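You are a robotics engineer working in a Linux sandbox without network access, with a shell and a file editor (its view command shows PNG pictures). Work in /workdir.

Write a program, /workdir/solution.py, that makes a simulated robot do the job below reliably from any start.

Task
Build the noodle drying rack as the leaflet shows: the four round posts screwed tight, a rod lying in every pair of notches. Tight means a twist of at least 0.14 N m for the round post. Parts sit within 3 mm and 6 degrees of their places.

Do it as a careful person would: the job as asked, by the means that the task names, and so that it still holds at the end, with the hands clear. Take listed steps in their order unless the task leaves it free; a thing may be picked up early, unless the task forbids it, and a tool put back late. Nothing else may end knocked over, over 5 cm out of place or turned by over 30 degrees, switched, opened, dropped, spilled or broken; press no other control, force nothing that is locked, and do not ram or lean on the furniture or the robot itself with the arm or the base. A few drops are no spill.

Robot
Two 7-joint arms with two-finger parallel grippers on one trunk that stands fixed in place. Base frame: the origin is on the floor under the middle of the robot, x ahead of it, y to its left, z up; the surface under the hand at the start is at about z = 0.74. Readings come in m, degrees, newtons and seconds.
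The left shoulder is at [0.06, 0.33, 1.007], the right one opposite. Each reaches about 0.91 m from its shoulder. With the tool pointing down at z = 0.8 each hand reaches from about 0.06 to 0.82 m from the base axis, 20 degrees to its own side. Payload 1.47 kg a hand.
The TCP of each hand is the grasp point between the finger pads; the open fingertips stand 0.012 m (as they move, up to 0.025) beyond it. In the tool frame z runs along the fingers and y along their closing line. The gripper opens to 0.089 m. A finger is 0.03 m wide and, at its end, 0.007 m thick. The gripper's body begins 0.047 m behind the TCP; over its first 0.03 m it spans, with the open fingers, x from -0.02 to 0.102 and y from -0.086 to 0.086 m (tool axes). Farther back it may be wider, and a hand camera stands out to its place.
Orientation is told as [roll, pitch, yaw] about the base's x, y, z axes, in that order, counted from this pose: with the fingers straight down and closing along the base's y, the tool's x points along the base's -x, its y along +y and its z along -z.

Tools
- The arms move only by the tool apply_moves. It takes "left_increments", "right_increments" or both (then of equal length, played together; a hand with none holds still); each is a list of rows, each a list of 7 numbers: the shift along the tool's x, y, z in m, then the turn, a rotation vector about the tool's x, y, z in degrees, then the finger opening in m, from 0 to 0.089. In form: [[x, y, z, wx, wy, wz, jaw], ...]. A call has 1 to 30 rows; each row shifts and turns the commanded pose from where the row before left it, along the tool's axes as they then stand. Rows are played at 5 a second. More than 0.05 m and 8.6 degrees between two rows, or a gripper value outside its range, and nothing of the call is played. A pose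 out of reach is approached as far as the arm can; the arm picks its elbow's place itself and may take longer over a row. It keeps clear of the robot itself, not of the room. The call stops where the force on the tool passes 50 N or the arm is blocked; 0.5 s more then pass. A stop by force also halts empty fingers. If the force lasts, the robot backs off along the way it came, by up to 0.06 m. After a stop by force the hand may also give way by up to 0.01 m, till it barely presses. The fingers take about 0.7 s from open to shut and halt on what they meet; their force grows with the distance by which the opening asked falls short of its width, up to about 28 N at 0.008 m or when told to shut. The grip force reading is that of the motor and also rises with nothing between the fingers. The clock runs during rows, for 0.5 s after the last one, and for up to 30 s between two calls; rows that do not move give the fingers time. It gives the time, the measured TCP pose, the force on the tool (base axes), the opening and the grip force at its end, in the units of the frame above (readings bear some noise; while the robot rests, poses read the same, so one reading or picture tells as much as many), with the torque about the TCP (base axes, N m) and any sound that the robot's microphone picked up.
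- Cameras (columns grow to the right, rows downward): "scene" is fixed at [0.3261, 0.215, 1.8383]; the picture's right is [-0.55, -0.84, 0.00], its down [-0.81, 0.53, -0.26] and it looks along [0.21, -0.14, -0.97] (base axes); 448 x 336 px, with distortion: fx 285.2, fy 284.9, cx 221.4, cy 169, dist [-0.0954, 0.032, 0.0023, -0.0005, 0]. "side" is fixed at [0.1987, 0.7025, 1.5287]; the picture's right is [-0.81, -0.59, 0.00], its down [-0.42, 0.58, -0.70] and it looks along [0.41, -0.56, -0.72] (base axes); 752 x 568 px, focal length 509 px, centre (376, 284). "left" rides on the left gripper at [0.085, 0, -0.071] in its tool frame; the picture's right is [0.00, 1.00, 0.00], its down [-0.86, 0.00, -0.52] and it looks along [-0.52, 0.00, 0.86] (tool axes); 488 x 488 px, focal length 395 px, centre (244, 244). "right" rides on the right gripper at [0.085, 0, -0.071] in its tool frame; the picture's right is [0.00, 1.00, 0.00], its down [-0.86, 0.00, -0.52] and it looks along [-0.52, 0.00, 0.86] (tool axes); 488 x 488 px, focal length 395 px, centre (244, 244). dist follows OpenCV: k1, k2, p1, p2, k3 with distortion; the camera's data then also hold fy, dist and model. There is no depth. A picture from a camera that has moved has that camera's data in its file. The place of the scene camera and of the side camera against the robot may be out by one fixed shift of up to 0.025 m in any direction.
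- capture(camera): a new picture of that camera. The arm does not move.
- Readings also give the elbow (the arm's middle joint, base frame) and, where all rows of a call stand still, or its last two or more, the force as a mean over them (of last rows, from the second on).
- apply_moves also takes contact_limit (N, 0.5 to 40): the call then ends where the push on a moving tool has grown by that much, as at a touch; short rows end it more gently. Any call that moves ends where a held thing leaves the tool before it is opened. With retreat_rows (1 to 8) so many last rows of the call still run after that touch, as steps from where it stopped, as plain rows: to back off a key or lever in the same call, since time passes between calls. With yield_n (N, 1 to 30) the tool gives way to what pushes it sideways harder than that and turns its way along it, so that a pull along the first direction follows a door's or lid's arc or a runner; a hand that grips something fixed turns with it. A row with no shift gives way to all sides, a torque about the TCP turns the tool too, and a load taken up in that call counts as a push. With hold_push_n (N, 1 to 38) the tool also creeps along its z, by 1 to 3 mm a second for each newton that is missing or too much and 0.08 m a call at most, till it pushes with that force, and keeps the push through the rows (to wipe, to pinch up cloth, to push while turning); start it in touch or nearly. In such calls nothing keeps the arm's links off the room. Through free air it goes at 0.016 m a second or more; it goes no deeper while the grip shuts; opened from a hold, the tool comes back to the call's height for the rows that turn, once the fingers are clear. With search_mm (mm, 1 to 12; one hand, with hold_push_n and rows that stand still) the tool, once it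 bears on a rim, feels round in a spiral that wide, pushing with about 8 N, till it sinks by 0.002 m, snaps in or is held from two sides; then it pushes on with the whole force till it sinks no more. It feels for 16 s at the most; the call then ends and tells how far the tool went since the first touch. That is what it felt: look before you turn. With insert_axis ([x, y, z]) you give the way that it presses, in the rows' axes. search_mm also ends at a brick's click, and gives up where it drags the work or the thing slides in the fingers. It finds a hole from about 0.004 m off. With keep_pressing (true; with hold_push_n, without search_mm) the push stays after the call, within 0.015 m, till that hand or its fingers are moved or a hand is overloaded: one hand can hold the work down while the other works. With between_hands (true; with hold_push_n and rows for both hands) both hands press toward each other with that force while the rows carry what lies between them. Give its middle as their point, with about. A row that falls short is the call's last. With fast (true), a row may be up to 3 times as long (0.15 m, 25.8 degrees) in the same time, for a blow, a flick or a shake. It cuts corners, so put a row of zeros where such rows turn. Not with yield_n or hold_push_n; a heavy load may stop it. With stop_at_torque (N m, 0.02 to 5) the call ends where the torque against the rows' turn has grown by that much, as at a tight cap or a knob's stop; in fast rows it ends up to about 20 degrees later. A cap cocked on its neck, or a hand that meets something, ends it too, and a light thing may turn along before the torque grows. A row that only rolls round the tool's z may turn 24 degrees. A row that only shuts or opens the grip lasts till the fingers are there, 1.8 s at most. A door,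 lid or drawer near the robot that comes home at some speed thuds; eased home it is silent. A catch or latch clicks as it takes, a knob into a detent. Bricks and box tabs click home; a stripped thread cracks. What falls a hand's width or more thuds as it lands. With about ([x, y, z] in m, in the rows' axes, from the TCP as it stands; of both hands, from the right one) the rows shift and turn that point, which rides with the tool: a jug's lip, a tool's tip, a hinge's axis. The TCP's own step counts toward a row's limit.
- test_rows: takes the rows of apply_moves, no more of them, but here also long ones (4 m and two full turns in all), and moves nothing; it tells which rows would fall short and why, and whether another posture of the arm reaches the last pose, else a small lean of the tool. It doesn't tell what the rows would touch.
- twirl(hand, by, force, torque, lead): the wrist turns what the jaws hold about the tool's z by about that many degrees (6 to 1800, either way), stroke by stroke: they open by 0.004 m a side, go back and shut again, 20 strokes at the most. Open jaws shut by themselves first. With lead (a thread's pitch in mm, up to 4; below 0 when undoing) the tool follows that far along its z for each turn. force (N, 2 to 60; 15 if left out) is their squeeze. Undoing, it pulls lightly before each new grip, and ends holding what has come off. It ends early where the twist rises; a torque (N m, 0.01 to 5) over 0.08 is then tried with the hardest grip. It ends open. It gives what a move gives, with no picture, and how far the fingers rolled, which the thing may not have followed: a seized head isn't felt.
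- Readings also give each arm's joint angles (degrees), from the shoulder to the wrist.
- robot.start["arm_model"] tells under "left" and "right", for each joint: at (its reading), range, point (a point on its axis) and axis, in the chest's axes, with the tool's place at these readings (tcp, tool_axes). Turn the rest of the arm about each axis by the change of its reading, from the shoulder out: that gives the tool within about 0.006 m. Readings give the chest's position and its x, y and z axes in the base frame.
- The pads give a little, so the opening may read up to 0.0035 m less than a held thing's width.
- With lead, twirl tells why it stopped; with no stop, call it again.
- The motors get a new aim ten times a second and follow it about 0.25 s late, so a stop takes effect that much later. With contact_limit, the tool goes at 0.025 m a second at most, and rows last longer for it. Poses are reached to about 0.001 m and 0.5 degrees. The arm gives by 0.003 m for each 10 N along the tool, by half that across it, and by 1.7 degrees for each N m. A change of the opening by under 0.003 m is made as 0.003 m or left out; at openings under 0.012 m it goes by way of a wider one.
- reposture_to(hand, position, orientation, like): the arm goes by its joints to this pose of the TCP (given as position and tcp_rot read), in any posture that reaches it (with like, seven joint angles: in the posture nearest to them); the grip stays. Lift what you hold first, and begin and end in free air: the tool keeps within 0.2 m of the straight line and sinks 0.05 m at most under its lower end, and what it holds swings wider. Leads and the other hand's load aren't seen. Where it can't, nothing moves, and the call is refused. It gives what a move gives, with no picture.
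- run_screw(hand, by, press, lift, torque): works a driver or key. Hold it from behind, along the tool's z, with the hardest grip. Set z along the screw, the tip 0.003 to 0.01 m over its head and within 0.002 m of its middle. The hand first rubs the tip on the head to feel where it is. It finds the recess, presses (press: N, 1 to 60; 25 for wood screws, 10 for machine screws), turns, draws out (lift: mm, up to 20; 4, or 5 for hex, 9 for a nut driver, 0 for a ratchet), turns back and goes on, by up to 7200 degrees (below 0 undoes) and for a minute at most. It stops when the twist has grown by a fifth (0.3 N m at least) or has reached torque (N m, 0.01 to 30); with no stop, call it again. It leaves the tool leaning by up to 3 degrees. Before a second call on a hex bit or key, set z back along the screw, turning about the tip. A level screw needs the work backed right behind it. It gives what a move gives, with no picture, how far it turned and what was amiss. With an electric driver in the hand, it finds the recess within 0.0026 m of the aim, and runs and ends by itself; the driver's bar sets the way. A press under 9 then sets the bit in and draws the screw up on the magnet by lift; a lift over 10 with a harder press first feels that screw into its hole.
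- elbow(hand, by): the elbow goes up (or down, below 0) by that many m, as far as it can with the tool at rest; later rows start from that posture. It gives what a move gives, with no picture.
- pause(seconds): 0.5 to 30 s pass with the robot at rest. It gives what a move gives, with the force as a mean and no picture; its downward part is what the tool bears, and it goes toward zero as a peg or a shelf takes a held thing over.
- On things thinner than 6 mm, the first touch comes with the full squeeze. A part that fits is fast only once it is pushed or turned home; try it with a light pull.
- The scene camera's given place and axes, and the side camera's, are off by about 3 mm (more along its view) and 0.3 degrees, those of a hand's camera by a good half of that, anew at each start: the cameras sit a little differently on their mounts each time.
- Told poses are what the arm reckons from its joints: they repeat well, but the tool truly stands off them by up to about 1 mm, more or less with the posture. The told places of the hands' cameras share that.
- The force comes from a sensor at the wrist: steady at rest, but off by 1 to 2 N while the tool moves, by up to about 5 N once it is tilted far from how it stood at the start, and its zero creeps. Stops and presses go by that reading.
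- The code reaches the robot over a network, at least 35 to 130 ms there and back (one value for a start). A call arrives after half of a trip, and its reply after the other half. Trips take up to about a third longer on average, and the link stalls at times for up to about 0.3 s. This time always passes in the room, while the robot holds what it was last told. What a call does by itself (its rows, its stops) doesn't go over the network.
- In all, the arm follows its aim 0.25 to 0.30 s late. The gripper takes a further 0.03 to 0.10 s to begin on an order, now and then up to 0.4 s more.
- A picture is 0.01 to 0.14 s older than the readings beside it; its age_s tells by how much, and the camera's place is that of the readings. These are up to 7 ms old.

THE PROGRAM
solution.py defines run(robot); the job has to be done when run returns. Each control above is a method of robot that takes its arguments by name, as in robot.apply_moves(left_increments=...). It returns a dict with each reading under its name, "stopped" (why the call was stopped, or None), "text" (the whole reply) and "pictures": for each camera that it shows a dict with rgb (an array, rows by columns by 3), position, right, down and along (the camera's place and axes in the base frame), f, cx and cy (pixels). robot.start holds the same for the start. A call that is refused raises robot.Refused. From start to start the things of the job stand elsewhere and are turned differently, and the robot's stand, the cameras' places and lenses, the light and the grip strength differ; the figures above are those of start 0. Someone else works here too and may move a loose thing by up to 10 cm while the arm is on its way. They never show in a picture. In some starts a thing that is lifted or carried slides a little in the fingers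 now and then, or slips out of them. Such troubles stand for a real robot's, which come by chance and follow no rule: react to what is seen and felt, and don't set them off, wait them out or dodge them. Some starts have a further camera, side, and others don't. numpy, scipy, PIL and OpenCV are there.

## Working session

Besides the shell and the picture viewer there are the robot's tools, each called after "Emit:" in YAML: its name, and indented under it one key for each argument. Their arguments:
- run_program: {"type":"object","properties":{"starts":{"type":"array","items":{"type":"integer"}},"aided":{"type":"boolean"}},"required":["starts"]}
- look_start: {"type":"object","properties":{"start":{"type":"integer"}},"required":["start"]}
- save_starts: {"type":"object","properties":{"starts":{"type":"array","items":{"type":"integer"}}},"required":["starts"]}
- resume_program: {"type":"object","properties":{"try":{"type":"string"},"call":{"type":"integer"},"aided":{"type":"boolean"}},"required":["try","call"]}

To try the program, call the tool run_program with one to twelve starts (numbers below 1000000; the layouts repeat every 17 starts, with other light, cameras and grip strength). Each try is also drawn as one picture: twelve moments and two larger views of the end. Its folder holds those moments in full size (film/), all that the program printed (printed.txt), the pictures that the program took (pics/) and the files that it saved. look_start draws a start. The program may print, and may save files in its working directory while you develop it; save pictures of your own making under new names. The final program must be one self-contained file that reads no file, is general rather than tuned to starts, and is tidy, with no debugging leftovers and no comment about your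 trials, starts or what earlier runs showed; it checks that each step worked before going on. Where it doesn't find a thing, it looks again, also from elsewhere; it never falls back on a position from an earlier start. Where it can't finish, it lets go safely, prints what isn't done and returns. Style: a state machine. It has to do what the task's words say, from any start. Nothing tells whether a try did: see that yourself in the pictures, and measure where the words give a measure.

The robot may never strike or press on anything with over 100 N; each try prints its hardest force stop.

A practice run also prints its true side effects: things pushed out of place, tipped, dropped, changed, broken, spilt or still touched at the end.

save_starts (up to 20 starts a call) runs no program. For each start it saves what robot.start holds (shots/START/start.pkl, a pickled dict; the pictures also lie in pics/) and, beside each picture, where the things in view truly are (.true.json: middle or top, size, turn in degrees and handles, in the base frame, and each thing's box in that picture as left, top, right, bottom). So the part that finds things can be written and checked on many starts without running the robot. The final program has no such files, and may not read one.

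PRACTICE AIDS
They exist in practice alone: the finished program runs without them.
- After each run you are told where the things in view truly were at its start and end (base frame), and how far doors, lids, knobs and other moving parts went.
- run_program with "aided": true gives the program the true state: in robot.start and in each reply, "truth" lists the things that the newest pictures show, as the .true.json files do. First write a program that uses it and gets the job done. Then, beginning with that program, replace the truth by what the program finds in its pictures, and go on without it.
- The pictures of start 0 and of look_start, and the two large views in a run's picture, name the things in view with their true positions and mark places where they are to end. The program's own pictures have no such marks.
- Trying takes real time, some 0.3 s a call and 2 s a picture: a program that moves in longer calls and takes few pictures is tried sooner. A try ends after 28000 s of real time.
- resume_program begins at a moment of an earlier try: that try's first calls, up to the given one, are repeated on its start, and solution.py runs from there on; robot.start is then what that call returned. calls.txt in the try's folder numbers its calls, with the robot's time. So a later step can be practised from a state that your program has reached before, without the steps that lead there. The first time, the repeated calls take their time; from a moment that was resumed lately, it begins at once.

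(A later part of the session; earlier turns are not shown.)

```bash
cd /workdir && cat src/g_states.py
```

```text
# ---------------------------------------------------------------- the state machine

class State(enum.Enum):
    START = "raise the hands out of the way"
    SURVEY = "look over the table and find the parts"
    SHIFT_BASE = "slide the base to where its far places can be reached"
    CHOOSE = "take the next place in the leaflet's order and plan for it"
    APPROACH = "go over the part and look at it"
    GRASP = "take the part"
    CARRY = "bring it over its place and look at both"
    SEAT = "lower it into its place by feel"
    PUT_DOWN = "lay it on a bare spot instead"
    CHECK = "look whether it sits"
    TIGHTEN = "screw a round post down"
    INSPECT = "measure the rack after a step of the leaflet"
    RECOVER = "get clear after a move was stopped"
    FINISH = "take the hands away and report"
    DONE = "return"


SURVEY_POINTS = ((0.50, 0.46), (0.71, 0.46), (0.71, 0.26), (0.50, 0.26), (0.50, 0.06), (0.71, 0.06))
HOVER = 0.07
TOUCH = 4.0             # newtons
TIGHT_TWIST, LEAST_TWIST = 0.2, 0.16        # newton metres
MOST_TURNS = 7
MAX_ATTEMPTS, MAX_SURVEYS, MAX_HALTS = 10, 16, 20


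class Builder:
    """Each state is the method of its name, which does its work, checks it and returns the next state."""

    def __init__(self, robot):
        self.robot = robot
        self.arms = [Arm(robot, "right"), Arm(robot, "left")]       # the one at work comes first
        self.scene = Scene()
        self.slot, self.plan, self.detour = None, None, False
        self.inspected = 1          # the last step of the leaflet that was seen to be right
        self.surveys, self.fruitless, self.halts, self.shifts = 0, 0, 0, 0

    def run(self):
        state = State.START
        while state is not State.DONE:
            try:
                state = getattr(self, state.name.lower())()
            except (Halted, self.robot.Refused) as trouble:
                print(f"stopped while trying to {state.value}: {trouble}")
                self.halts += 1
                state = State.RECOVER if self.halts < MAX_HALTS + 5 else self.report()

    # ------------------------------------------------------------ moves and looks that several states use

    @property
    def arm(self):
        return self.arms[0]

    def travel(self, goal):
        arm = self.arm
        if self.scene.ground:
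            arm.follow(route(self.scene, arm, goal, 0.02 if arm.load else 0.035))
        else:
            arm.move(goal, step=0.035)

    def park(self):
        rotation = hand_rotation(180.0 + 20.0 * self.arm.side, (15.0, 0.0))
        self.arm.jaw = JAW_OPEN
        self.travel(pose(np.array([0.42, 0.5 * self.arm.side, 1.2]) - rotation @ CAMERA, rotation))

    def use(self, arm):
        if arm is not self.arm:
            self.park()
            self.arms.reverse()

    def snapshot_from(self, camera):
        if not self.arm.load:
            self.arm.jaw = JAW_OPEN
        self.travel(self.arm.overhead(np.asarray(camera)))
        return self.arm.snapshot()

    def rack_views(self):
        top = max(part.balls()[:, 2].max() for part in self.scene.rack())
        middle = self.scene.base.middle * (1, 1, 0) + max(top + 0.32, 1.15) * Z - 0.03 * X
        return [self.arm.view(self.snapshot_from(middle + 0.09 * toward(angle))) for angle in (225, 135, 45, -45)]

    def calibrate(self, snapshots):
        """Finds how the camera sits on the hand, from views of the base with the hand turned three ways."""
        arm, base = self.arm, self.scene.base
        outward = arm.bearing(base.middle)
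        spot = arm.shoulder + min(length((base.middle - arm.shoulder)[:2]), 0.64) * toward(outward)
        arm.move(pose([*spot[:2], 1.05], hand_rotation(180.0 + outward)), step=0.035)
        views = []
        for spin in (-120.0, 0.0, 120.0):
            arm.move(pose([*spot[:2], 0.96], hand_rotation(180.0 + outward + spin)), step=0.035)
            views.append(arm.view())
        arm.rise(0.1)
        views += [arm.view(snapshot) for snapshot in snapshots]
        found = fit([base], views, [], base.pose, [0.003, 0.003, 0, 0, 0, 1.0], mount_spread=[0.0015, 0.0015, 0.004, 0.2, 0.2, 0.2])
        if found.score > FAIR_FIT:
            arm.mount, base.pose = arm.mount @ found.mount, found.motion @ base.pose

    def let_go(self):
        """Opens the fingers and draws them back; returns the part, at the pose where it was let go."""
        arm = self.arm
        part = Part(arm.load.shape, arm.pose @ arm.load.pose)
        arm.jaw, arm.load = HANDLING[part.shape].opening, None
        tool = released(arm.pose, part.shape)
        arm.play([tool] * 3)
        arm.move(arm.within_reach(tool @ pose(-0.03 * Z)), step=0.008)
        arm.rise(HOVER - 0.025)
        return part

    def lose_sight_of(self, part):
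        print(f"a {part.shape.name} is not where it was seen")
        self.scene.loose.remove(part)
        self.scene.mirages.append(part)
        return State.SURVEY

    # ------------------------------------------------------------ the states

    def start(self):
        for _ in range(2):
            self.arms.reverse()
            self.arm.jaw = JAW_OPEN
            self.arm.rise(max(1.08 - self.arm.pose[2, 3], 0.0))
            self.park()
        return State.SURVEY

    def survey(self):
        scene, first = self.scene, self.scene.ground is None
        if self.surveys == MAX_SURVEYS:
            return State.FINISH
        elsewhere = 0.05 * toward(137.0 * self.surveys) * (self.surveys > 0)
        self.surveys += 1
        snapshots = {}
        for arm in list(self.arms):
            self.use(arm)
            snapshots[arm] = [self.snapshot_from(elsewhere + (x, y * arm.side, 1.19)) for x, y in SURVEY_POINTS]

        def views():
            return [arm.view(snapshot) for arm in self.arms for snapshot in snapshots[arm]]

        if first:
            for arm in self.arms:
                arm.balance = white_balance([picture for picture, _ in snapshots[arm]])
            if not scene.find_base(views()):
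                return State.SURVEY
            for arm in list(self.arms):
                self.use(arm)
                self.calibrate(snapshots[arm])
            scene.take_stock(views())
            scene.ground = Ground(views(), scene.base, scene.loose)
            scene.note_holders()
        else:
            if not scene.refit_rack(views(), scene.base.middle, 0.004, 1.5) and not scene.find_base(views()):
                return State.SURVEY
            seen = views() + self.rack_views()
            scene.refit_rack(seen, scene.base.middle, 0.002, 0.7)
            scene.review(seen)
            scene.take_stock(seen)
        missing = {shape.name: scene.missing(shape) for shape in STOCK if scene.missing(shape) > 0}
        self.fruitless = self.fruitless + 1 if missing else 0
        if missing:
            print(f"not found: {missing}")
        return State.SURVEY if 0 < self.fruitless < 3 else State.SHIFT_BASE

    def shift_base(self):
        scene = self.scene
        if self.shifts == 4 or len(scene.rack()) > 1:
            return State.CHOOSE
        options = itertools.islice(pushes(scene, self.arms), 12)
        push = next((push for push in options if push.arm.can_follow([shifted(push.tools[0], LIFT * Z), *push.tools])), None)
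        if push is None:
            return State.CHOOSE
        self.shifts += 1
        self.use(push.arm)
        arm = self.arm
        arm.jaw = PUSH_OPENING
        self.travel(arm.within_reach(shifted(push.tools[0], HOVER * Z)))
        if scene.refit_rack([arm.view()], scene.base.middle, 0.002, 0.7):
            arm.move(shifted(push.tools[0], LIFT * Z))
            if not arm.feel_toward(push.tools[0], TOUCH):
                arm.play(arm.path(push.tools[1:], 0.005, 2.0), contact_limit=30)
                scene.move_rack(arm.pose @ inverse(push.tools[1]))
                arm.move(arm.within_reach(arm.pose @ inverse(push.tools[1]) @ push.tools[0]), step=0.005)
            arm.rise(HOVER)
        views = self.rack_views()
        if scene.find_base(views) and scene.refit_rack(views, scene.base.middle, 0.002, 0.7):
            return State.SHIFT_BASE
        return State.SURVEY

    def choose(self):
        scene = self.scene
        unfinished = [slot for slot in scene.slots if not slot.done]
        step = min((slot.step for slot in unfinished), default=scene.slots[-1].step + 1)
        self.inspected = min(self.inspected, step - 1)
        if self.inspected < step - 1:
            return State.INSPECT
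        if not unfinished:
            return State.FINISH
        slot = self.slot = max((slot for slot in unfinished if slot.step == step),
                               key=lambda slot: (slot.part is not None, length(scene.target(slot)[:3, 3] - self.arm.shoulder)))
        slot.attempts += 1
        if slot.attempts > MAX_ATTEMPTS:
            return State.FINISH
        if slot.part:
            return State.TIGHTEN
        parts = [part for part in scene.loose if part.shape is slot.shape]
        goals = scene.target(slot) @ HANDLING[slot.shape].symmetries
        direct = plans(scene, self.arms, parts, goals)
        roundabout = itertools.chain.from_iterable(detours(scene, self.arms, part, goals) for part in parts)
        for self.detour, options in ((False, direct), (True, roundabout)):
            for self.plan in itertools.islice(options, 25):
                pick, place = np.array([self.plan.part.pose, self.plan.goal]) @ inverse(self.plan.grip)
                if self.plan.arm.can_follow([shifted(pick, LIFT * Z), pick, shifted(place, LIFT * Z), place]):
                    return State.APPROACH
        print(f"{slot}: no way to get a part there")
        slot.attempts += 2
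        return State.SURVEY

    def approach(self):
        self.use(self.plan.arm)
        arm, part = self.arm, self.plan.part
        if part.shape is ROD:       # its ends are out of sight from close by
            view = arm.view(self.snapshot_from(part.middle + 0.33 * Z - 0.02 * X))
            where = self.scene.measure(part, [view], 0.003, 0.7)
            if where is None:
                return self.lose_sight_of(part)
            part.pose = where
        arm.jaw = self.plan.opening
        self.travel(arm.within_reach(shifted(part.pose @ inverse(self.plan.grip), HOVER * Z)))
        return State.GRASP if self.follow_with_eye(part, 0.003) else self.lose_sight_of(part)

    def follow_with_eye(self, part, shift):
        where = self.scene.measure(part, [self.arm.view()], shift, 2.5)
        if where is not None:
            lengthwise = (where[:3, 3] - part.pose[:3, 3]) @ where[:3, 2] if part.shape is ROD else 0.0
            part.pose = shifted(where, -lengthwise * where[:3, 2])
        return where is not None

    def grasp(self):
        arm, part, grip = self.arm, self.plan.part, self.plan.grip
        pick = part.pose @ inverse(grip)
        arm.move(arm.within_reach(shifted(pick, (HOVER - 0.01) * Z)), step=0.01)
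        if arm.play(arm.path([shifted(pick, LIFT * Z), pick], 0.004, 2.0), contact_limit=TOUCH):
            if arm.pose[2, 3] - pick[2, 3] > 0.004:
                raise Halted("the fingers met something on the way down")
            arm.rise(0.0015)
        if not self.follow_with_eye(part, 0.0015):
            arm.rise(HOVER)
            return self.lose_sight_of(part)
        aside = (part.pose @ inverse(grip) - arm.pose)[:3, 3] @ arm.pose[:3, 1]
        if abs(aside) > 0.0007:
            arm.move(arm.pose @ pose(aside * Y))
        arm.set_jaw(0.0)
        if not -0.004 < arm.read("width") - HANDLING[part.shape].width < 0.0045:
            arm.set_jaw(self.plan.opening)
            raise Halted("the fingers did not close on the part")
        self.scene.loose.remove(part)
        arm.load = Part(part.shape, inverse(arm.pose) @ part.pose)
        arm.rise(LIFT)
        return State.PUT_DOWN if self.detour else State.CARRY

    def aim(self):
        """The tool pose at which the held part sits in its slot."""
        goals = self.scene.target(self.slot) @ HANDLING[self.slot.shape].symmetries
        goal = goals[np.argmax(np.sum(goals[:, :3, :3] * self.plan.goal[:3, :3], (1, 2)))]
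        return goal @ inverse(self.arm.load.pose)

    def carry(self):
        arm, scene, slot = self.arm, self.scene, self.slot
        place = self.aim()
        ahead = unit(place[:3, 0] * (1, 1, 0)) * (0.03 if slot.shape in (RAIL, ROD) else 0.0)
        spots = [shifted(place, (slot.entry + 0.035) * Z + ahead + 0.04 * side * place[:3, 1]) for side in (-1, 1)]
        spots.sort(key=arm.stretch, reverse=slot.attempts % 2 == 0)
        self.travel(arm.within_reach(spots[0]))
        view = arm.view()
        focus = scene.target(slot)[:3, 3]
        if not scene.refit_rack([view], focus, 0.002, 0.5, 0.12 if slot.shape in (SQUARE_POST, ROUND_POST) else 0.2):
            print("the rack is not where it was")
            views = self.rack_views()
            slot.attempts += 1
            found = scene.find_base(views) and scene.refit_rack(views, scene.base.middle, 0.002, 0.7)
            return State.CARRY if found and slot.attempts % 4 else self.set_aside()
        view.in_hand = view.in_hand[:1]
        held = Part(slot.shape, arm.pose @ arm.load.pose)
        frame = arm.pose @ pose((finger_tip(0.0) - PAD) * Z)
        found = max((fit([held], [view], [], frame, np.array([0.001, 0.0005, 0.001, 0.5, 1.0, 0.5]) * (wide, 1, wide, 1, wide, 1))
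                     for wide in (1.0, 4.0)), key=lambda found: found.score)
        if found.score > FAIR_FIT:
            arm.load.pose = inverse(arm.pose) @ found.motion @ held.pose
        return State.SEAT

    def seat(self):
        arm, slot = self.arm, self.slot
        place = self.aim()
        rest = THREAD if slot.shape is ROUND_POST else 0.0
        above = shifted(place, (slot.entry + 0.005) * Z)
        arm.move(*[arm.within_reach(shifted(above, 0.015 * Z))] * 2, above, step=0.008)
        arm.settle(above, arm.load.pose[:3, 3])

        def gap():
            return carried(arm.pose, arm.load.pose[:3, 3])[2] - self.scene.target(slot)[2, 3] - rest

        down = shifted(arm.pose, (-0.005 - gap()) * Z)
        arm.play(arm.path([down], 0.002, 2.0), contact_limit=TOUCH)
        if gap() > 0.0025:
            arm.play([arm.pose] * 5, hold_push_n=8, search_mm=3, insert_axis=(-arm.pose[2, :3]).tolist())
        if gap() > 0.0025:
            print(f"{slot}: it does not go in")
            arm.rise(LIFT)
            slot.attempts += 1
            return State.CARRY if slot.attempts % 4 else self.set_aside()
        slot.part = Part(slot.shape, shifted(place @ arm.load.pose, rest * Z))
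        self.let_go()
        return State.CHECK

    def set_aside(self):
        """Plans to put the held part on a bare spot, or else back where it was."""
        arm, scene = self.arm, self.scene
        held, obstacles = Part(arm.load.shape, arm.pose @ arm.load.pose), scene.obstacles()

        def usable(goal):
            tool = goal @ inverse(arm.load.pose)
            return np.isfinite(strain(arm, tool)) and access(scene, tool, self.plan.opening, obstacles) > 0.002

        places = resting_places(scene, held, self.plan.goal[:3, :3], held.middle)
        self.plan = self.plan._replace(goal=next(filter(usable, places), self.plan.part.pose))
        return State.PUT_DOWN

    def put_down(self):
        arm = self.arm
        tool = self.plan.goal @ inverse(arm.load.pose)
        self.travel(arm.within_reach(shifted(tool, LIFT * Z)))
        if not arm.feel_toward(shifted(tool, 0.006 * Z), TOUCH):
            arm.play(arm.path([shifted(tool, -0.003 * Z)], 0.001, 2.0), contact_limit=TOUCH - 1.0)
        part = self.let_go()
        part.pose = come_to_rest(part.shape, part.pose)
        self.scene.loose.append(part)
        views = [arm.view(self.snapshot_from(part.middle * (1, 1, 0) + (-0.03, aside, 1.19))) for aside in (-0.08, 0.08)]
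        return State.CHOOSE if self.scene.locate(part, views, 0.004, 1.5) else self.lose_sight_of(part)

    def check(self):
        slot = self.slot
        where = self.scene.measure(slot.part, [self.arm.view()], 0.002, 1.0)
        if where is None or not self.scene.in_place(slot, Part(slot.shape, where), slack=0.002):
            return State.INSPECT
        return State.CHOOSE

    def tighten(self):
        scene, slot = self.scene, self.slot
        ways = {arm: strokes(scene, arm, slot.part) for arm in self.arms}
        self.use(max(ways, key=lambda arm: len(ways[arm]) * (1 + (arm is self.arm))))
        arm, stroke, opening = self.arm, ways[self.arm], HANDLING[ROUND_POST].opening
        if not stroke:
            return State.SURVEY
        arm.jaw = opening
        self.travel(arm.within_reach(shifted(stroke[len(stroke) // 2], HOVER * Z)))
        before = slot.part.pose
        if not scene.refit_rack([arm.view()], slot.part.middle, 0.0015, 0.3, 0.12):
            return State.SURVEY
        stroke = [shifted(slot.part.pose @ inverse(before) @ tool, -THREAD / 2 * Z - 0.001 * 8 * k / 360 * Z)
                  for k, tool in enumerate(stroke)]
        middle = len(stroke) // 2
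        arm.move(arm.within_reach(shifted(stroke[middle], 0.05 * Z)), step=0.01)
        if arm.play(arm.path([arm.within_reach(shifted(stroke[middle], 0.03 * Z)), stroke[middle]], 0.004, 2.0), contact_limit=TOUCH):
            raise Halted("the fingers met something on the way down")
        for _ in range(MOST_TURNS * 360 // (8 * len(stroke))):
            reached = np.argmax([np.sum(tool[:3, :3] * arm.pose[:3, :3]) for tool in stroke])
            arm.follow(stroke[reached::-1])
            arm.set_jaw(0.019)
            met_resistance = arm.play(stroke[1:], stop_at_torque=0.14)
            arm.set_jaw(opening)
            if met_resistance and self.final_twist(stroke) > LEAST_TWIST:
                slot.tight = True
                slot.part.pose = shifted(slot.part.pose, (scene.target(slot) - slot.part.pose)[2, 3] * Z)
                break
        arm.move(arm.within_reach(arm.pose @ pose(-0.03 * Z)), step=0.008)
        arm.rise(HOVER - 0.025)
        if not slot.tight:
            print(f"{slot}: it does not get tight")
            slot.attempts += 2
        return State.CHECK if slot.tight else State.INSPECT

    def final_twist(self, stroke):
        """Turns the post on in small steps, with the hardest grip; returns the largest twist that it took."""
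        arm, axis = self.arm, self.slot.part.middle

        def twist_at(tool):
            arm.play([tool] * 4)
            return arm.read("ft_torque")[2] + np.cross(arm.pose[:3, 3] - axis, arm.read("ft_force"))[2]

        reached = np.argmax([np.sum(tool[:3, :3] * arm.pose[:3, :3]) for tool in stroke])
        first = max(min(reached, len(stroke) - 7), 0)
        arm.follow(stroke[first:reached + 1][::-1])
        unloaded, largest = twist_at(stroke[first]), 0.0
        arm.set_jaw(0.0)
        for angle in range(3, min(48, 8 * (len(stroke) - first - 1)) + 1, 3):
            largest = max(largest, twist_at(turned(stroke[first], axis, Z, -angle)) - unloaded)
            if largest > TIGHT_TWIST:
                break
        arm.set_jaw(HANDLING[ROUND_POST].opening)
        return largest

    def inspect(self):
        scene, count = self.scene, len(self.scene.others())
        views = self.rack_views()
        if not scene.refit_rack(views, scene.base.middle, 0.002, 0.7):
            return State.SURVEY
        scene.review(views)
        self.inspected = min((slot.step - 1 for slot in scene.slots if not slot.done), default=scene.slots[-1].step)
        return State.CHOOSE if len(scene.others()) == count else State.SURVEY

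    def recover(self):
        arm = self.arm
        arm.play([arm.pose] * 2)
        if arm.load and arm.read("width") < HANDLING[arm.load.shape].width - 0.005:
            print(f"a {arm.load.shape.name} slipped out of the fingers")
            arm.load = None
        if not arm.load and arm.jaw < 0.02:
            arm.set_jaw(HANDLING[self.slot.shape].opening)
        arm.rise(0.03 if arm.load else HOVER)
        if not arm.load:
            return State.SURVEY if self.halts < MAX_HALTS else State.FINISH
        self.slot.attempts += 1
        return State.CARRY if self.slot.attempts % 4 and not self.detour else self.set_aside()

    def finish(self):
        self.park()
        return self.report()

    def report(self):
        unfinished = [slot for slot in self.scene.slots if not slot.done]
        for slot in unfinished:
            print(f"not done: {slot}" + (" is not tight" if slot.part else ""))
        if not unfinished:
            print("the rack is built")
        return State.DONE


def run(robot):
    Builder(robot).run()
```

```bash
cd /workdir && cat src/c_vision.py src/c2_search.py src/d_arm.py
```

```text
# ---------------------------------------------------------------- measuring in pictures

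FAINT_EDGE = 0.03       # change of brightness per pixel, as a share of the brightness
TABLE_TONE = np.array([1.255, 1.0, 0.715])
Fit = namedtuple("Fit", "motion score seen mount")


def edge_field(image):
    """Colour gradients as a doubled-angle vector field, so that an edge's sign does not matter."""
    gx, gy = (cv2.Sobel(image, cv2.CV_32F, *order, scale=0.125) for order in ((1, 0), (0, 1)))
    return np.dstack([(gx * gx - gy * gy).mean(2), (2 * gx * gy).mean(2)])


def material(colour):
    """Which colours are those of plain wood, and which those of the red-brown rails."""
    red, green, blue = np.moveaxis(colour + 1.0, -1, 0)
    warmth, redness = (red - blue) / (red + blue), (red - green) / (red + green)
    warm = (warmth > 0.12) & (redness > 0.24 * warmth)
    return warm & (redness <= 0.56 * warmth), warm & (redness > 0.56 * warmth)


def white_balance(pictures):
    """Gains that give the table top, the commonest warm colour, its usual tone."""
    colours = np.concatenate([picture["rgb"][:280:4, ::4].reshape(-1, 3) for picture in pictures]) + 1.0
    ratios = colours / colours[:, 1:2]
    warmth = ratios[:, 0] / ratios[:, 2]
    return TABLE_TONE / np.median(ratios[warmth > np.median(warmth) * 0.9], 0)


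def saturated(squared_contrast, faint=FAINT_EDGE):
    squared_contrast = np.maximum(squared_contrast, 0.0)
    return squared_contrast / (squared_contrast + faint ** 2)


def sampled(image, pixels):
    pixels = pixels.astype(np.float32)
    return cv2.remap(image, pixels[..., 0], pixels[..., 1], cv2.INTER_LINEAR, borderMode=cv2.BORDER_REPLICATE)


class View:
    """A hand camera's picture, with its place and with what the hand itself hides."""

    def __init__(self, picture, in_hand, mount, balance):
        axes = np.column_stack([picture["right"], picture["down"], picture["along"]])
        self.pose = pose(picture["position"], Rotation.from_matrix(axes).as_matrix()) @ mount
        self.focal, self.centre = picture["f"], np.array([picture["cx"], picture["cy"]]) - 0.5
        self.colour = (picture["rgb"] * balance).astype(np.float32)
        self.in_hand = in_hand
        doubled = cv2.resize(self.colour, None, fx=2, fy=2, interpolation=cv2.INTER_CUBIC)
        self.field = 4 * edge_field(cv2.GaussianBlur(doubled, (0, 0), 1.3))
        self.light = cv2.GaussianBlur(self.colour.mean(2), (0, 0), 3) + 20

    def project(self, points):
        local = carried(inverse(self.pose), points)
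        return self.centre + self.focal * local[..., :2] / np.maximum(local[..., 2:], 1e-3)

    def covers(self, pixels, border=4):
        return np.all((pixels > border) & (pixels < np.array(self.light.shape[::-1]) - 1 - border), -1)

    def unhidden(self, points, parts, margin):
        free = np.ones(len(points), bool)
        for part in parts:
            frame = inverse(part.pose)
            free[free] = ~part.shape.hides(carried(frame, self.pose[:3, 3]), carried(frame, points[free]), margin)
        return free

    def silhouette(self, parts):
        """A mask of the pixels that show `parts`, with their rims."""
        mask = np.zeros(self.light.shape, np.uint8)
        for part in parts:
            balls = part.balls()
            depths = carried(inverse(self.pose), balls[:, :3])[:, 2]
            for pixel, radius, depth in zip(self.project(balls[:, :3]), balls[:, 3], depths):
                if depth > 0.05:
                    cv2.circle(mask, np.rint(pixel).astype(int).tolist(), int(self.focal * (radius + 0.002) / depth + 1.5), 1, -1)
        return mask

    def outline(self, parts, others):
        """Visible edge points of `parts` in the room, and the edges' normals in the picture."""
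        points, directions = [], []
        for part in parts:
            local, along = part.shape.outline(carried(inverse(part.pose), self.pose[:3, 3]))
            points.append(carried(part.pose, local))
            directions.append(along @ part.pose[:3, :3].T)
        points, directions = np.concatenate(points), np.concatenate(directions)
        run = self.project(points + 1e-3 * directions) - self.project(points)
        keep = self.covers(self.project(points)) & (length(run) > 0.15)
        keep[keep] = self.unhidden(points[keep], parts, -0.0003)
        keep[keep] = self.unhidden(points[keep], self.in_hand, 0.002)
        keep[keep] = self.unhidden(points[keep], others, 0.0002)
        return points[keep], unit(run[keep]) @ np.array([[0.0, 1.0], [-1.0, 0.0]])

    def contrast(self, pixels, normals, offsets):
        """Squared contrast of edges along `normals`, at `offsets` pixels from `pixels`."""
        field = sampled(self.field, 2 * (pixels[:, None] + offsets[:, None] * normals[:, None]) + 0.5)
        nx, ny = normals.T[..., None]
        return (field[..., 0] * (nx * nx - ny * ny) + field[..., 1] * 2 * nx * ny) / sampled(self.light, pixels[:, None]) ** 2


def small_motion(values, frame):
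    """A shift (m) and a turn (degrees) along the axes of `frame` and about its origin."""
    return frame @ pose(values[:3], turn(values[3:6])) @ inverse(frame)


def edge_peaks(contrast, offsets):
    """Strength and exact offset of the local maxima along each row of `contrast`."""
    level = np.sqrt(np.maximum(contrast, 0.0))
    before, after = np.roll(level, 1, 1), np.roll(level, -1, 1)
    is_peak = (level > before) & (level >= after)
    is_peak[:, [0, -1]] = False
    shift = 0.5 * (after - before) / np.maximum(2 * level - before - after, 1e-9)
    return saturated(contrast) * is_peak, offsets + np.clip(shift, -0.5, 0.5) * (offsets[1] - offsets[0])


def best_guess(strength, offsets, slopes):
    """Of many trial motions, in units of the spread, the one that lays the outline on most edges."""
    random = np.random.default_rng(0)
    best = np.zeros(slopes.shape[1])
    rows = np.arange(len(slopes))[::1 + len(slopes) // 300]
    for scale, blur in ((1.0, 1.6), (0.35, 1.0)):
        width = blur / (offsets[1] - offsets[0])
        reach = np.arange(-int(3 * width), int(3 * width) + 1)
        near = np.max([np.roll(strength[rows], k, 1) * np.exp(-0.5 * (k / width) ** 2) for k in reach], 0)
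        trials = best + scale * np.vstack([0 * best, random.normal(size=(3000, len(best)))])
        columns = np.rint((trials @ slopes[rows].T - offsets[0]) / (offsets[1] - offsets[0])).astype(int)
        merit = near[np.arange(len(rows)), np.clip(columns, 0, len(offsets) - 1)].mean(1)
        best = trials[np.argmax(merit - 0.004 * np.sum(trials ** 2, 1))]
    return best


def fit(parts, views, others, frame, spread, within=np.inf, mount_spread=None):
    """The rigid motion of `parts` that best lays their outlines on the edges in `views`.

    `spread` gives the expected shifts and turns along the axes of `frame`; only edges `within` that distance
    of its origin count.  With `mount_spread` the camera's place on the hand is fitted as well.
    """
    spread = np.concatenate([spread, np.zeros(6) if mount_spread is None else mount_spread])
    free = np.flatnonzero(spread)
    state = np.zeros(len(free))

    def motions(values):
        full = np.zeros(12)
        full[free] = values * spread[free]
        return small_motion(full[:6], frame), small_motion(full[6:], np.eye(4))

    def pixels_at(values, view, points):
        motion, mount = motions(values)
        return view.project(carried(view.pose @ inverse(view.pose @ mount) @ motion, points))

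    score, seen = 0.0, 0
    for searching in (True, False, False):
        motion = motions(state)[0]
        moved = [Part(part.shape, motion @ part.pose) for part in parts]
        samples = []
        for view in views:
            points, normals = view.outline(moved, others)
            points = carried(inverse(motion), points)
            close = length(points - frame[:3, 3]) < within
            if close.sum() >= 8:
                points, normals = points[close], normals[close]
                pixels = pixels_at(state, view, points)
                slopes = [np.sum((pixels_at(state + 0.01 * step, view, points) - pixels) * normals, 1) / 0.01
                          for step in np.eye(len(free))]
                samples.append((view, pixels, normals, np.column_stack(slopes)))
        if not samples:
            return Fit(np.eye(4), 0.0, 0, np.eye(4))
        slopes = np.concatenate([sample[3] for sample in samples])
        span = np.clip(np.ceil(2.5 * length(slopes).max()), 6, 60) if searching else 6
        offsets = np.arange(-span, span + 0.1, 0.5)
        strength, place = edge_peaks(np.concatenate([view.contrast(pixels, normals, offsets)
                                                     for view, pixels, normals, _ in samples]), offsets)
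        change = best_guess(strength, offsets, slopes) if searching else np.zeros(len(free))
        rows = np.arange(len(slopes))
        for tolerance in (2.0, 1.5, 1.2, 1.0, 0.8, 0.8):
            support = strength * np.exp(-0.5 * ((place - (slopes @ change)[:, None]) / tolerance) ** 2)
            choice = support.argmax(1)
            weight = support[rows, choice]
            weighted = slopes.T * weight / 1.5 ** 2
            change = np.linalg.solve(weighted @ slopes + np.eye(len(free)), weighted @ place[rows, choice] - state)
        state, score, seen = state + change, weight.mean(), len(rows)
    motion, mount = motions(state)
    return Fit(motion, score, seen, mount)


# ---------------------------------------------------------------- searching the table

CELL = 0.002
FEATURES = ("upright", "wood", "red wood")
LYING = np.array([[0.0, 0.0, 1.0], [0.0, -1.0, 0.0], [1.0, 0.0, 0.0]])     # z along the table, x up

# How a part can rest: its axes, the height of its origin over what carries it, and the headings to try.
Rest = namedtuple("Rest", "rotation height headings")
STANDING = {SQUARE_POST: Rest(np.eye(3), TENON, range(0, 90, 10)), ROUND_POST: Rest(np.eye(3), 0.0, [0])}
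RESTS = {BASE: [Rest(np.eye(3), BASE_TOP - TABLE, np.arange(0, 180, 1.5))],
         SQUARE_POST: [STANDING[SQUARE_POST], Rest(LYING, 0.011, range(0, 360, 4))],
         ROUND_POST: [STANDING[ROUND_POST], Rest(LYING, 0.011, range(0, 360, 4))],
         RAIL: [Rest(LYING, 0.0, range(0, 180, 3)), Rest(LYING @ turn(Z, 90), 0.011, range(0, 360, 3)),
                Rest(LYING @ turn(Z, 180), 0.025, range(0, 180, 3))],
         ROD: [Rest(LYING, 0.012, np.arange(0, 180, 1.5))]}


def spread_out(items, count):
    return items[np.linspace(0, len(items) - 1, count).astype(int)]


def mean_at(maps, offsets):
    """For every cell, the mean of the maps' values at their offsets from that cell."""
    total = np.zeros_like(maps[0])
    rows, columns = total.shape
    for values, (i, j) in zip(maps, np.rint(offsets[:, :2] / CELL).astype(int)):
        source = values[max(i, 0):rows + min(i, 0), max(j, 0):columns + min(j, 0)]
        total[max(-i, 0):rows - max(i, 0), max(-j, 0):columns - max(j, 0)] += source
    return total / len(maps)


class Survey:
    """Several views laid onto level planes, to look for resting parts where none of the `known` ones is."""

    grid = np.dstack(np.meshgrid(np.arange(0.24, 0.96, CELL), np.arange(-0.76, 0.76, CELL), indexing="ij"))

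    def __init__(self, views, known=()):
        self.views = views
        self.unexplained = [1 - view.silhouette(known) for view in views]
        self.levels, self.maps = {}, {}

    def layers(self, height):
        """For each view: the cells it spans, its colours there and where they count."""
        points = np.dstack([self.grid, np.full(self.grid.shape[:2], height)])
        for view, unexplained in zip(self.views, self.unexplained):
            coarse = points[::4, ::4]
            valid = view.covers(view.project(coarse), 6)
            valid[valid] = view.unhidden(coarse[valid], view.in_hand, 0.003)
            if valid.sum() > 20:
                cells = tuple(slice(4 * index.min(), 4 * index.max() + 1) for index in np.nonzero(valid))
                pixels = view.project(points[cells])
                valid = np.kron(valid, np.ones((4, 4), np.uint8))[cells]
                valid = cv2.erode(valid, np.ones((3, 3))) * view.covers(pixels) * sampled(unexplained, pixels)
                yield view, cells, sampled(cv2.GaussianBlur(view.colour, (0, 0), 0.8), pixels), valid

    def colours(self, height):
        total, count = np.zeros((*self.grid.shape[:2], 3)), np.zeros(self.grid.shape[:2])
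        for _, cells, colour, valid in self.layers(height):
            total[cells] += colour * valid[..., None]
            count[cells] += valid
        return total / np.maximum(count, 1)[..., None]

    def evidence(self, level, kind):
        """How well the views agree at a height (cm) on one of the FEATURES or on a level edge's heading."""
        if level not in self.levels:
            total, count = np.zeros((*self.grid.shape[:2], 5), np.float32), np.zeros(self.grid.shape[:2], np.float32)
            for view, cells, colour, valid in self.layers(level / 100):
                field = edge_field(colour) / (cv2.GaussianBlur(colour.mean(2), (0, 0), 2)[..., None] + 20) ** 2
                field = unit(field) * saturated(length(field), 1.5 * FAINT_EDGE)[..., None]
                away = 2 * np.radians(heading(self.grid[cells] - view.pose[:2, 3]))
                upright = field[..., 0] * np.cos(away) - field[..., 1] * np.sin(away)
                total[cells] += np.dstack([upright, *material(colour), field]) * valid[..., None]
                count[cells] += valid
            self.levels[level] = total / (count[..., None] + 0.3)
        if (level, kind) not in self.maps:
            weights = np.eye(5)[FEATURES.index(kind)] if kind in FEATURES else np.array([0, 0, 0, *toward(-2 * kind)[:2]])
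            agreement = np.maximum(self.levels[level] @ weights.astype(np.float32), 0.0)
            self.maps[level, kind] = cv2.GaussianBlur(agreement, (0, 0), 0.7)
        return self.maps[level, kind]

    def support(self, points, kinds, height):
        """For a part's origin over every cell, the mean evidence at its `points`."""
        maps = [self.evidence(round(100 * (height + point[2])), kind) for point, kind in zip(points, kinds)]
        return mean_at(maps, points)

    def candidates(self, shape, rest, floor, count):
        """The likeliest poses of `shape` resting in this way on something at height `floor`."""
        above = rest.rotation.T @ (3.0 * Z + 0.001 * X)
        points, directions = shape.outline(above)
        keep = ~shape.hides(above, points, -0.0003) & (np.abs(directions @ rest.rotation[2]) < 0.5)
        points, directions = points[keep] @ rest.rotation.T, directions[keep] @ rest.rotation.T
        groups = [np.flatnonzero((np.abs(directions[:, 0]) > 0.7) == lengthwise) for lengthwise in (True, False)]
        chosen = np.concatenate([spread_out(group, size) for group, size in zip(groups, (40, 24))])
        corners = np.array(list(itertools.product((-0.011, 0.011), (-0.011, 0.011), np.arange(0.01, POST, 0.02))))
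        inside = spread_out(shape.balls[shape.balls[:, 3] > 0.005, :3], 9) @ rest.rotation.T
        height = floor + rest.height
        best, best_heading = np.zeros((2, *self.grid.shape[:2]), np.float32)
        for angle in rest.headings:
            headings = 15 * (np.rint((heading(directions[chosen]) + angle) / 15).astype(int) % 12)
            total = self.support(points[chosen] @ turn(Z, angle).T, headings, height)
            if rest is STANDING[SQUARE_POST]:
                total = 0.35 * total + self.support(corners @ turn(Z, angle).T, itertools.repeat("upright"), height)
            total *= self.support(inside @ turn(Z, angle).T, itertools.repeat(FEATURES[1 + (shape is RAIL)]), height)
            best_heading[total > best] = angle
            best = np.maximum(best, total)
        peaks = np.argwhere((best == cv2.dilate(best, np.ones((9, 9)))) & (best > 0.08))
        peaks = peaks[np.argsort(-best[tuple(peaks.T)])[:count]]
        return [Part(shape, pose([*self.grid[i, j], height], turn(Z, best_heading[i, j]) @ rest.rotation))
                for i, j in peaks]


def has_its_colour(part, views, others):
    """Whether the part's place mostly shows the colour that the part has."""
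    right = []
    for view in views:
        balls = part.balls()[part.shape.balls[:, 3] > 0.005]
        points = balls[:, :3] + balls[:, 3:] * unit(view.pose[:3, 3] - balls[:, :3])
        points = points[view.covers(view.project(points))]
        points = points[view.unhidden(points, view.in_hand + others, 0.002)]
        if len(points):
            right.extend(material(sampled(view.colour, view.project(points)[None])[0])[part.shape is RAIL])
    return np.mean(right or [0]) > 0.6


def overlap(a, b):
    """How deep two parts reach into each other (below zero: the gap between them)."""
    first, second = a.balls(), b.balls()
    return (first[:, 3:] + second[:, 3] - length(first[:, None, :3] - second[:, :3])).max()


# ---------------------------------------------------------------- the arms

SHOULDERS = {"left": np.array([0.06, 0.33, 1.007]), "right": np.array([0.06, -0.33, 1.007])}
CAMERA = np.array([0.085, 0.0, -0.071])
JAW_OPEN = 0.089
MAX_ROWS = 30
MAX_STRETCH = 0.638
MAX_WRIST_TURN = 125.0


class Halted(Exception):
    """A move that should have gone through free air did not get there."""


class Arm:
    """One arm with its camera: moves along straight lines and keeps its latest readings."""

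    def __init__(self, robot, name):
        self.robot, self.name = robot, name
        self.reading = robot.start
        self.jaw = min(self.read("width"), JAW_OPEN)
        self.side = 1 if name == "left" else -1
        self.shoulder = SHOULDERS[name]
        self.mount, self.balance = np.eye(4), np.ones(3)
        self.load = None        # the part in the fingers, with its pose in the tool frame

    def read(self, key):
        return self.reading[f"{self.name}_{key}"]

    @property
    def pose(self):
        attitude = Rotation.from_euler("xyz", self.read("tcp_rot"), degrees=True).as_matrix()
        return pose(self.read("position"), attitude @ FINGERS_DOWN)

    def bearing(self, point):
        return heading(np.asarray(point) - self.shoulder)

    def stretch(self, tool):
        """Distance from the shoulder to the wrist when the tool stands at `tool`."""
        along = tool[..., :3, 2]
        reach = tool[..., :3, 3] - 0.247 * along - self.shoulder
        ahead = np.sum(reach * along, -1)
        return np.hypot(ahead, length(reach - ahead[..., None] * along) - 0.076)

    def wrist_turn(self, tool):
        """Roughly how far the last joint is from the middle of its range."""
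        return wrapped(yaw_of(tool) - self.bearing(tool[..., :3, 3] - 0.247 * tool[..., :3, 2]) - 180.0)

    def effort(self, tool):
        """How awkward a tool pose is; infinite where the arm cannot take it."""
        stretch, wrist, lean = self.stretch(tool), np.abs(self.wrist_turn(tool)), length(lean_of(tool))
        cost = (np.maximum(stretch - 0.59, 0.0) / 0.03) ** 2 + (wrist / 90.0) ** 2 + (lean / 22.0) ** 2 + lean / 40.0
        return np.where((stretch < MAX_STRETCH) & (wrist < MAX_WRIST_TURN) & (lean < 62.0), cost, np.inf)

    def within_reach(self, tool):
        """The pose, drawn toward the shoulder as far as it takes to reach it."""
        for _ in range(60):
            if self.stretch(tool) < MAX_STRETCH:
                break
            tool = shifted(tool, -0.004 * toward(self.bearing(tool[:3, 3])))
        return tool

    def overhead(self, camera):
        """The tool pose that puts the camera at this point, looking nearly straight down."""
        outward = self.bearing(camera) / 2
        rotation = hand_rotation(180.0 + outward, 28.0 * toward(outward))
        return self.within_reach(pose(camera - rotation @ CAMERA, rotation))

    def path(self, goals, step, sweep):
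        """Poses from here through `goals`; the hand turns the way its last joint allows."""
        poses, start = [], self.pose
        wound = self.side * self.read("joint angles")[6]
        wound += wrapped(self.wrist_turn(start) - wound)
        for goal in goals:
            yaw, lean, shift = yaw_of(start), lean_of(start), goal[:3, 3] - start[:3, 3]
            spin, swing = wrapped(yaw_of(goal) - yaw), lean_of(goal) - lean
            if abs(spin) > 10.0 or length(shift) > 0.1:
                spin += 360.0 * round((self.wrist_turn(goal) - wound - spin) / 360.0)
            count = int(np.ceil(max(length(shift) / step, (abs(spin) + length(swing)) / sweep, 1.0)))
            poses += [pose(start[:3, 3] + share * shift, hand_rotation(yaw + share * spin, lean + share * swing))
                      for share in np.arange(1, count + 1) / count]
            start, wound = goal, wound + spin + wrapped(self.wrist_turn(goal) - wound - spin)
        return poses

    def rows(self, poses, jaws=None):
        """Increments from here through `poses`, rounded as the robot rounds them so that no error builds up."""
        rows, start = [], self.pose
        for goal, jaw in zip(poses, jaws or itertools.repeat(self.jaw)):
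            change = inverse(start) @ goal
            shift, spin = np.round(change[:3, 3], 4), np.round(rotation_vector(change[:3, :3]), 1)
            rows.append([*shift.tolist(), *spin.tolist(), round(float(jaw), 4)])
            start = start @ pose(shift, turn(spin))
        return rows

    def can_follow(self, goals):
        rows = self.rows(self.path(goals, 0.5, 60.0))
        reply = self.robot.test_rows(**{f"{self.name}_increments": rows[:MAX_ROWS]})
        return f"{self.name} hand would fall short" not in reply

    def play(self, poses, jaws=None, **options):
        """Goes through `poses`, a row each; returns why it was stopped, or None."""
        rows = self.rows(poses, jaws)
        size = int(np.ceil(len(rows) / np.ceil(len(rows) / MAX_ROWS)))
        for first in range(0, len(rows), size):
            self.reading = self.robot.apply_moves(**{f"{self.name}_increments": rows[first:first + size]}, **options)
            if self.reading["stopped"]:
                break
        return self.reading["stopped"]

    def follow(self, poses):
        """Goes through `poses` in free air."""
        stopped = self.play(poses)
        if not stopped and length(self.pose[:3, 3] - poses[-1][:3, 3]) > 0.004:
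            stopped = self.play(self.path(poses[-1:], 0.015, 5.0))
        if stopped or length(self.pose[:3, 3] - poses[-1][:3, 3]) > 0.008:
            raise Halted(stopped or "the arm fell short")

    def move(self, *goals, step=0.02):
        self.follow(self.path(goals, step, 7.5))

    def rise(self, by):
        self.follow([self.within_reach(tool) for tool in self.path([shifted(self.pose, by * Z)], 0.012, 7.5)])

    def feel_toward(self, goal, force):
        """Goes slowly to `goal` or to the first touch; tells whether it touched."""
        return bool(self.play(self.path([goal], 0.004, 2.0), contact_limit=force))

    def settle(self, goal, point):
        """Works off the small error that a move leaves, for a point given in the tool frame."""
        for _ in range(4):
            here = self.pose
            miss = carried(goal, point) - carried(here, point)
            twist = rotation_vector(goal[:3, :3] @ here[:3, :3].T)
            if length(miss[:2]) < 0.0003 and length(twist) < 0.4:
                break
            self.follow([shifted(turned(here, carried(here, point), twist, 0.7 * (length(twist) >= 0.4)), 0.7 * miss)])

    def set_jaw(self, opening):
        self.jaw = opening
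        self.play([self.pose])

    def snapshot(self):
        """A picture, and the things at the hand that stand in its way."""
        in_hand = [fingers(self.pose, self.read("width"))]
        if self.load:
            in_hand.append(Part(self.load.shape, self.pose @ self.load.pose))
        return self.robot.capture(camera=self.name)["pictures"][self.name], in_hand

    def view(self, snapshot=None):
        return View(*(snapshot or self.snapshot()), self.mount, self.balance)
```

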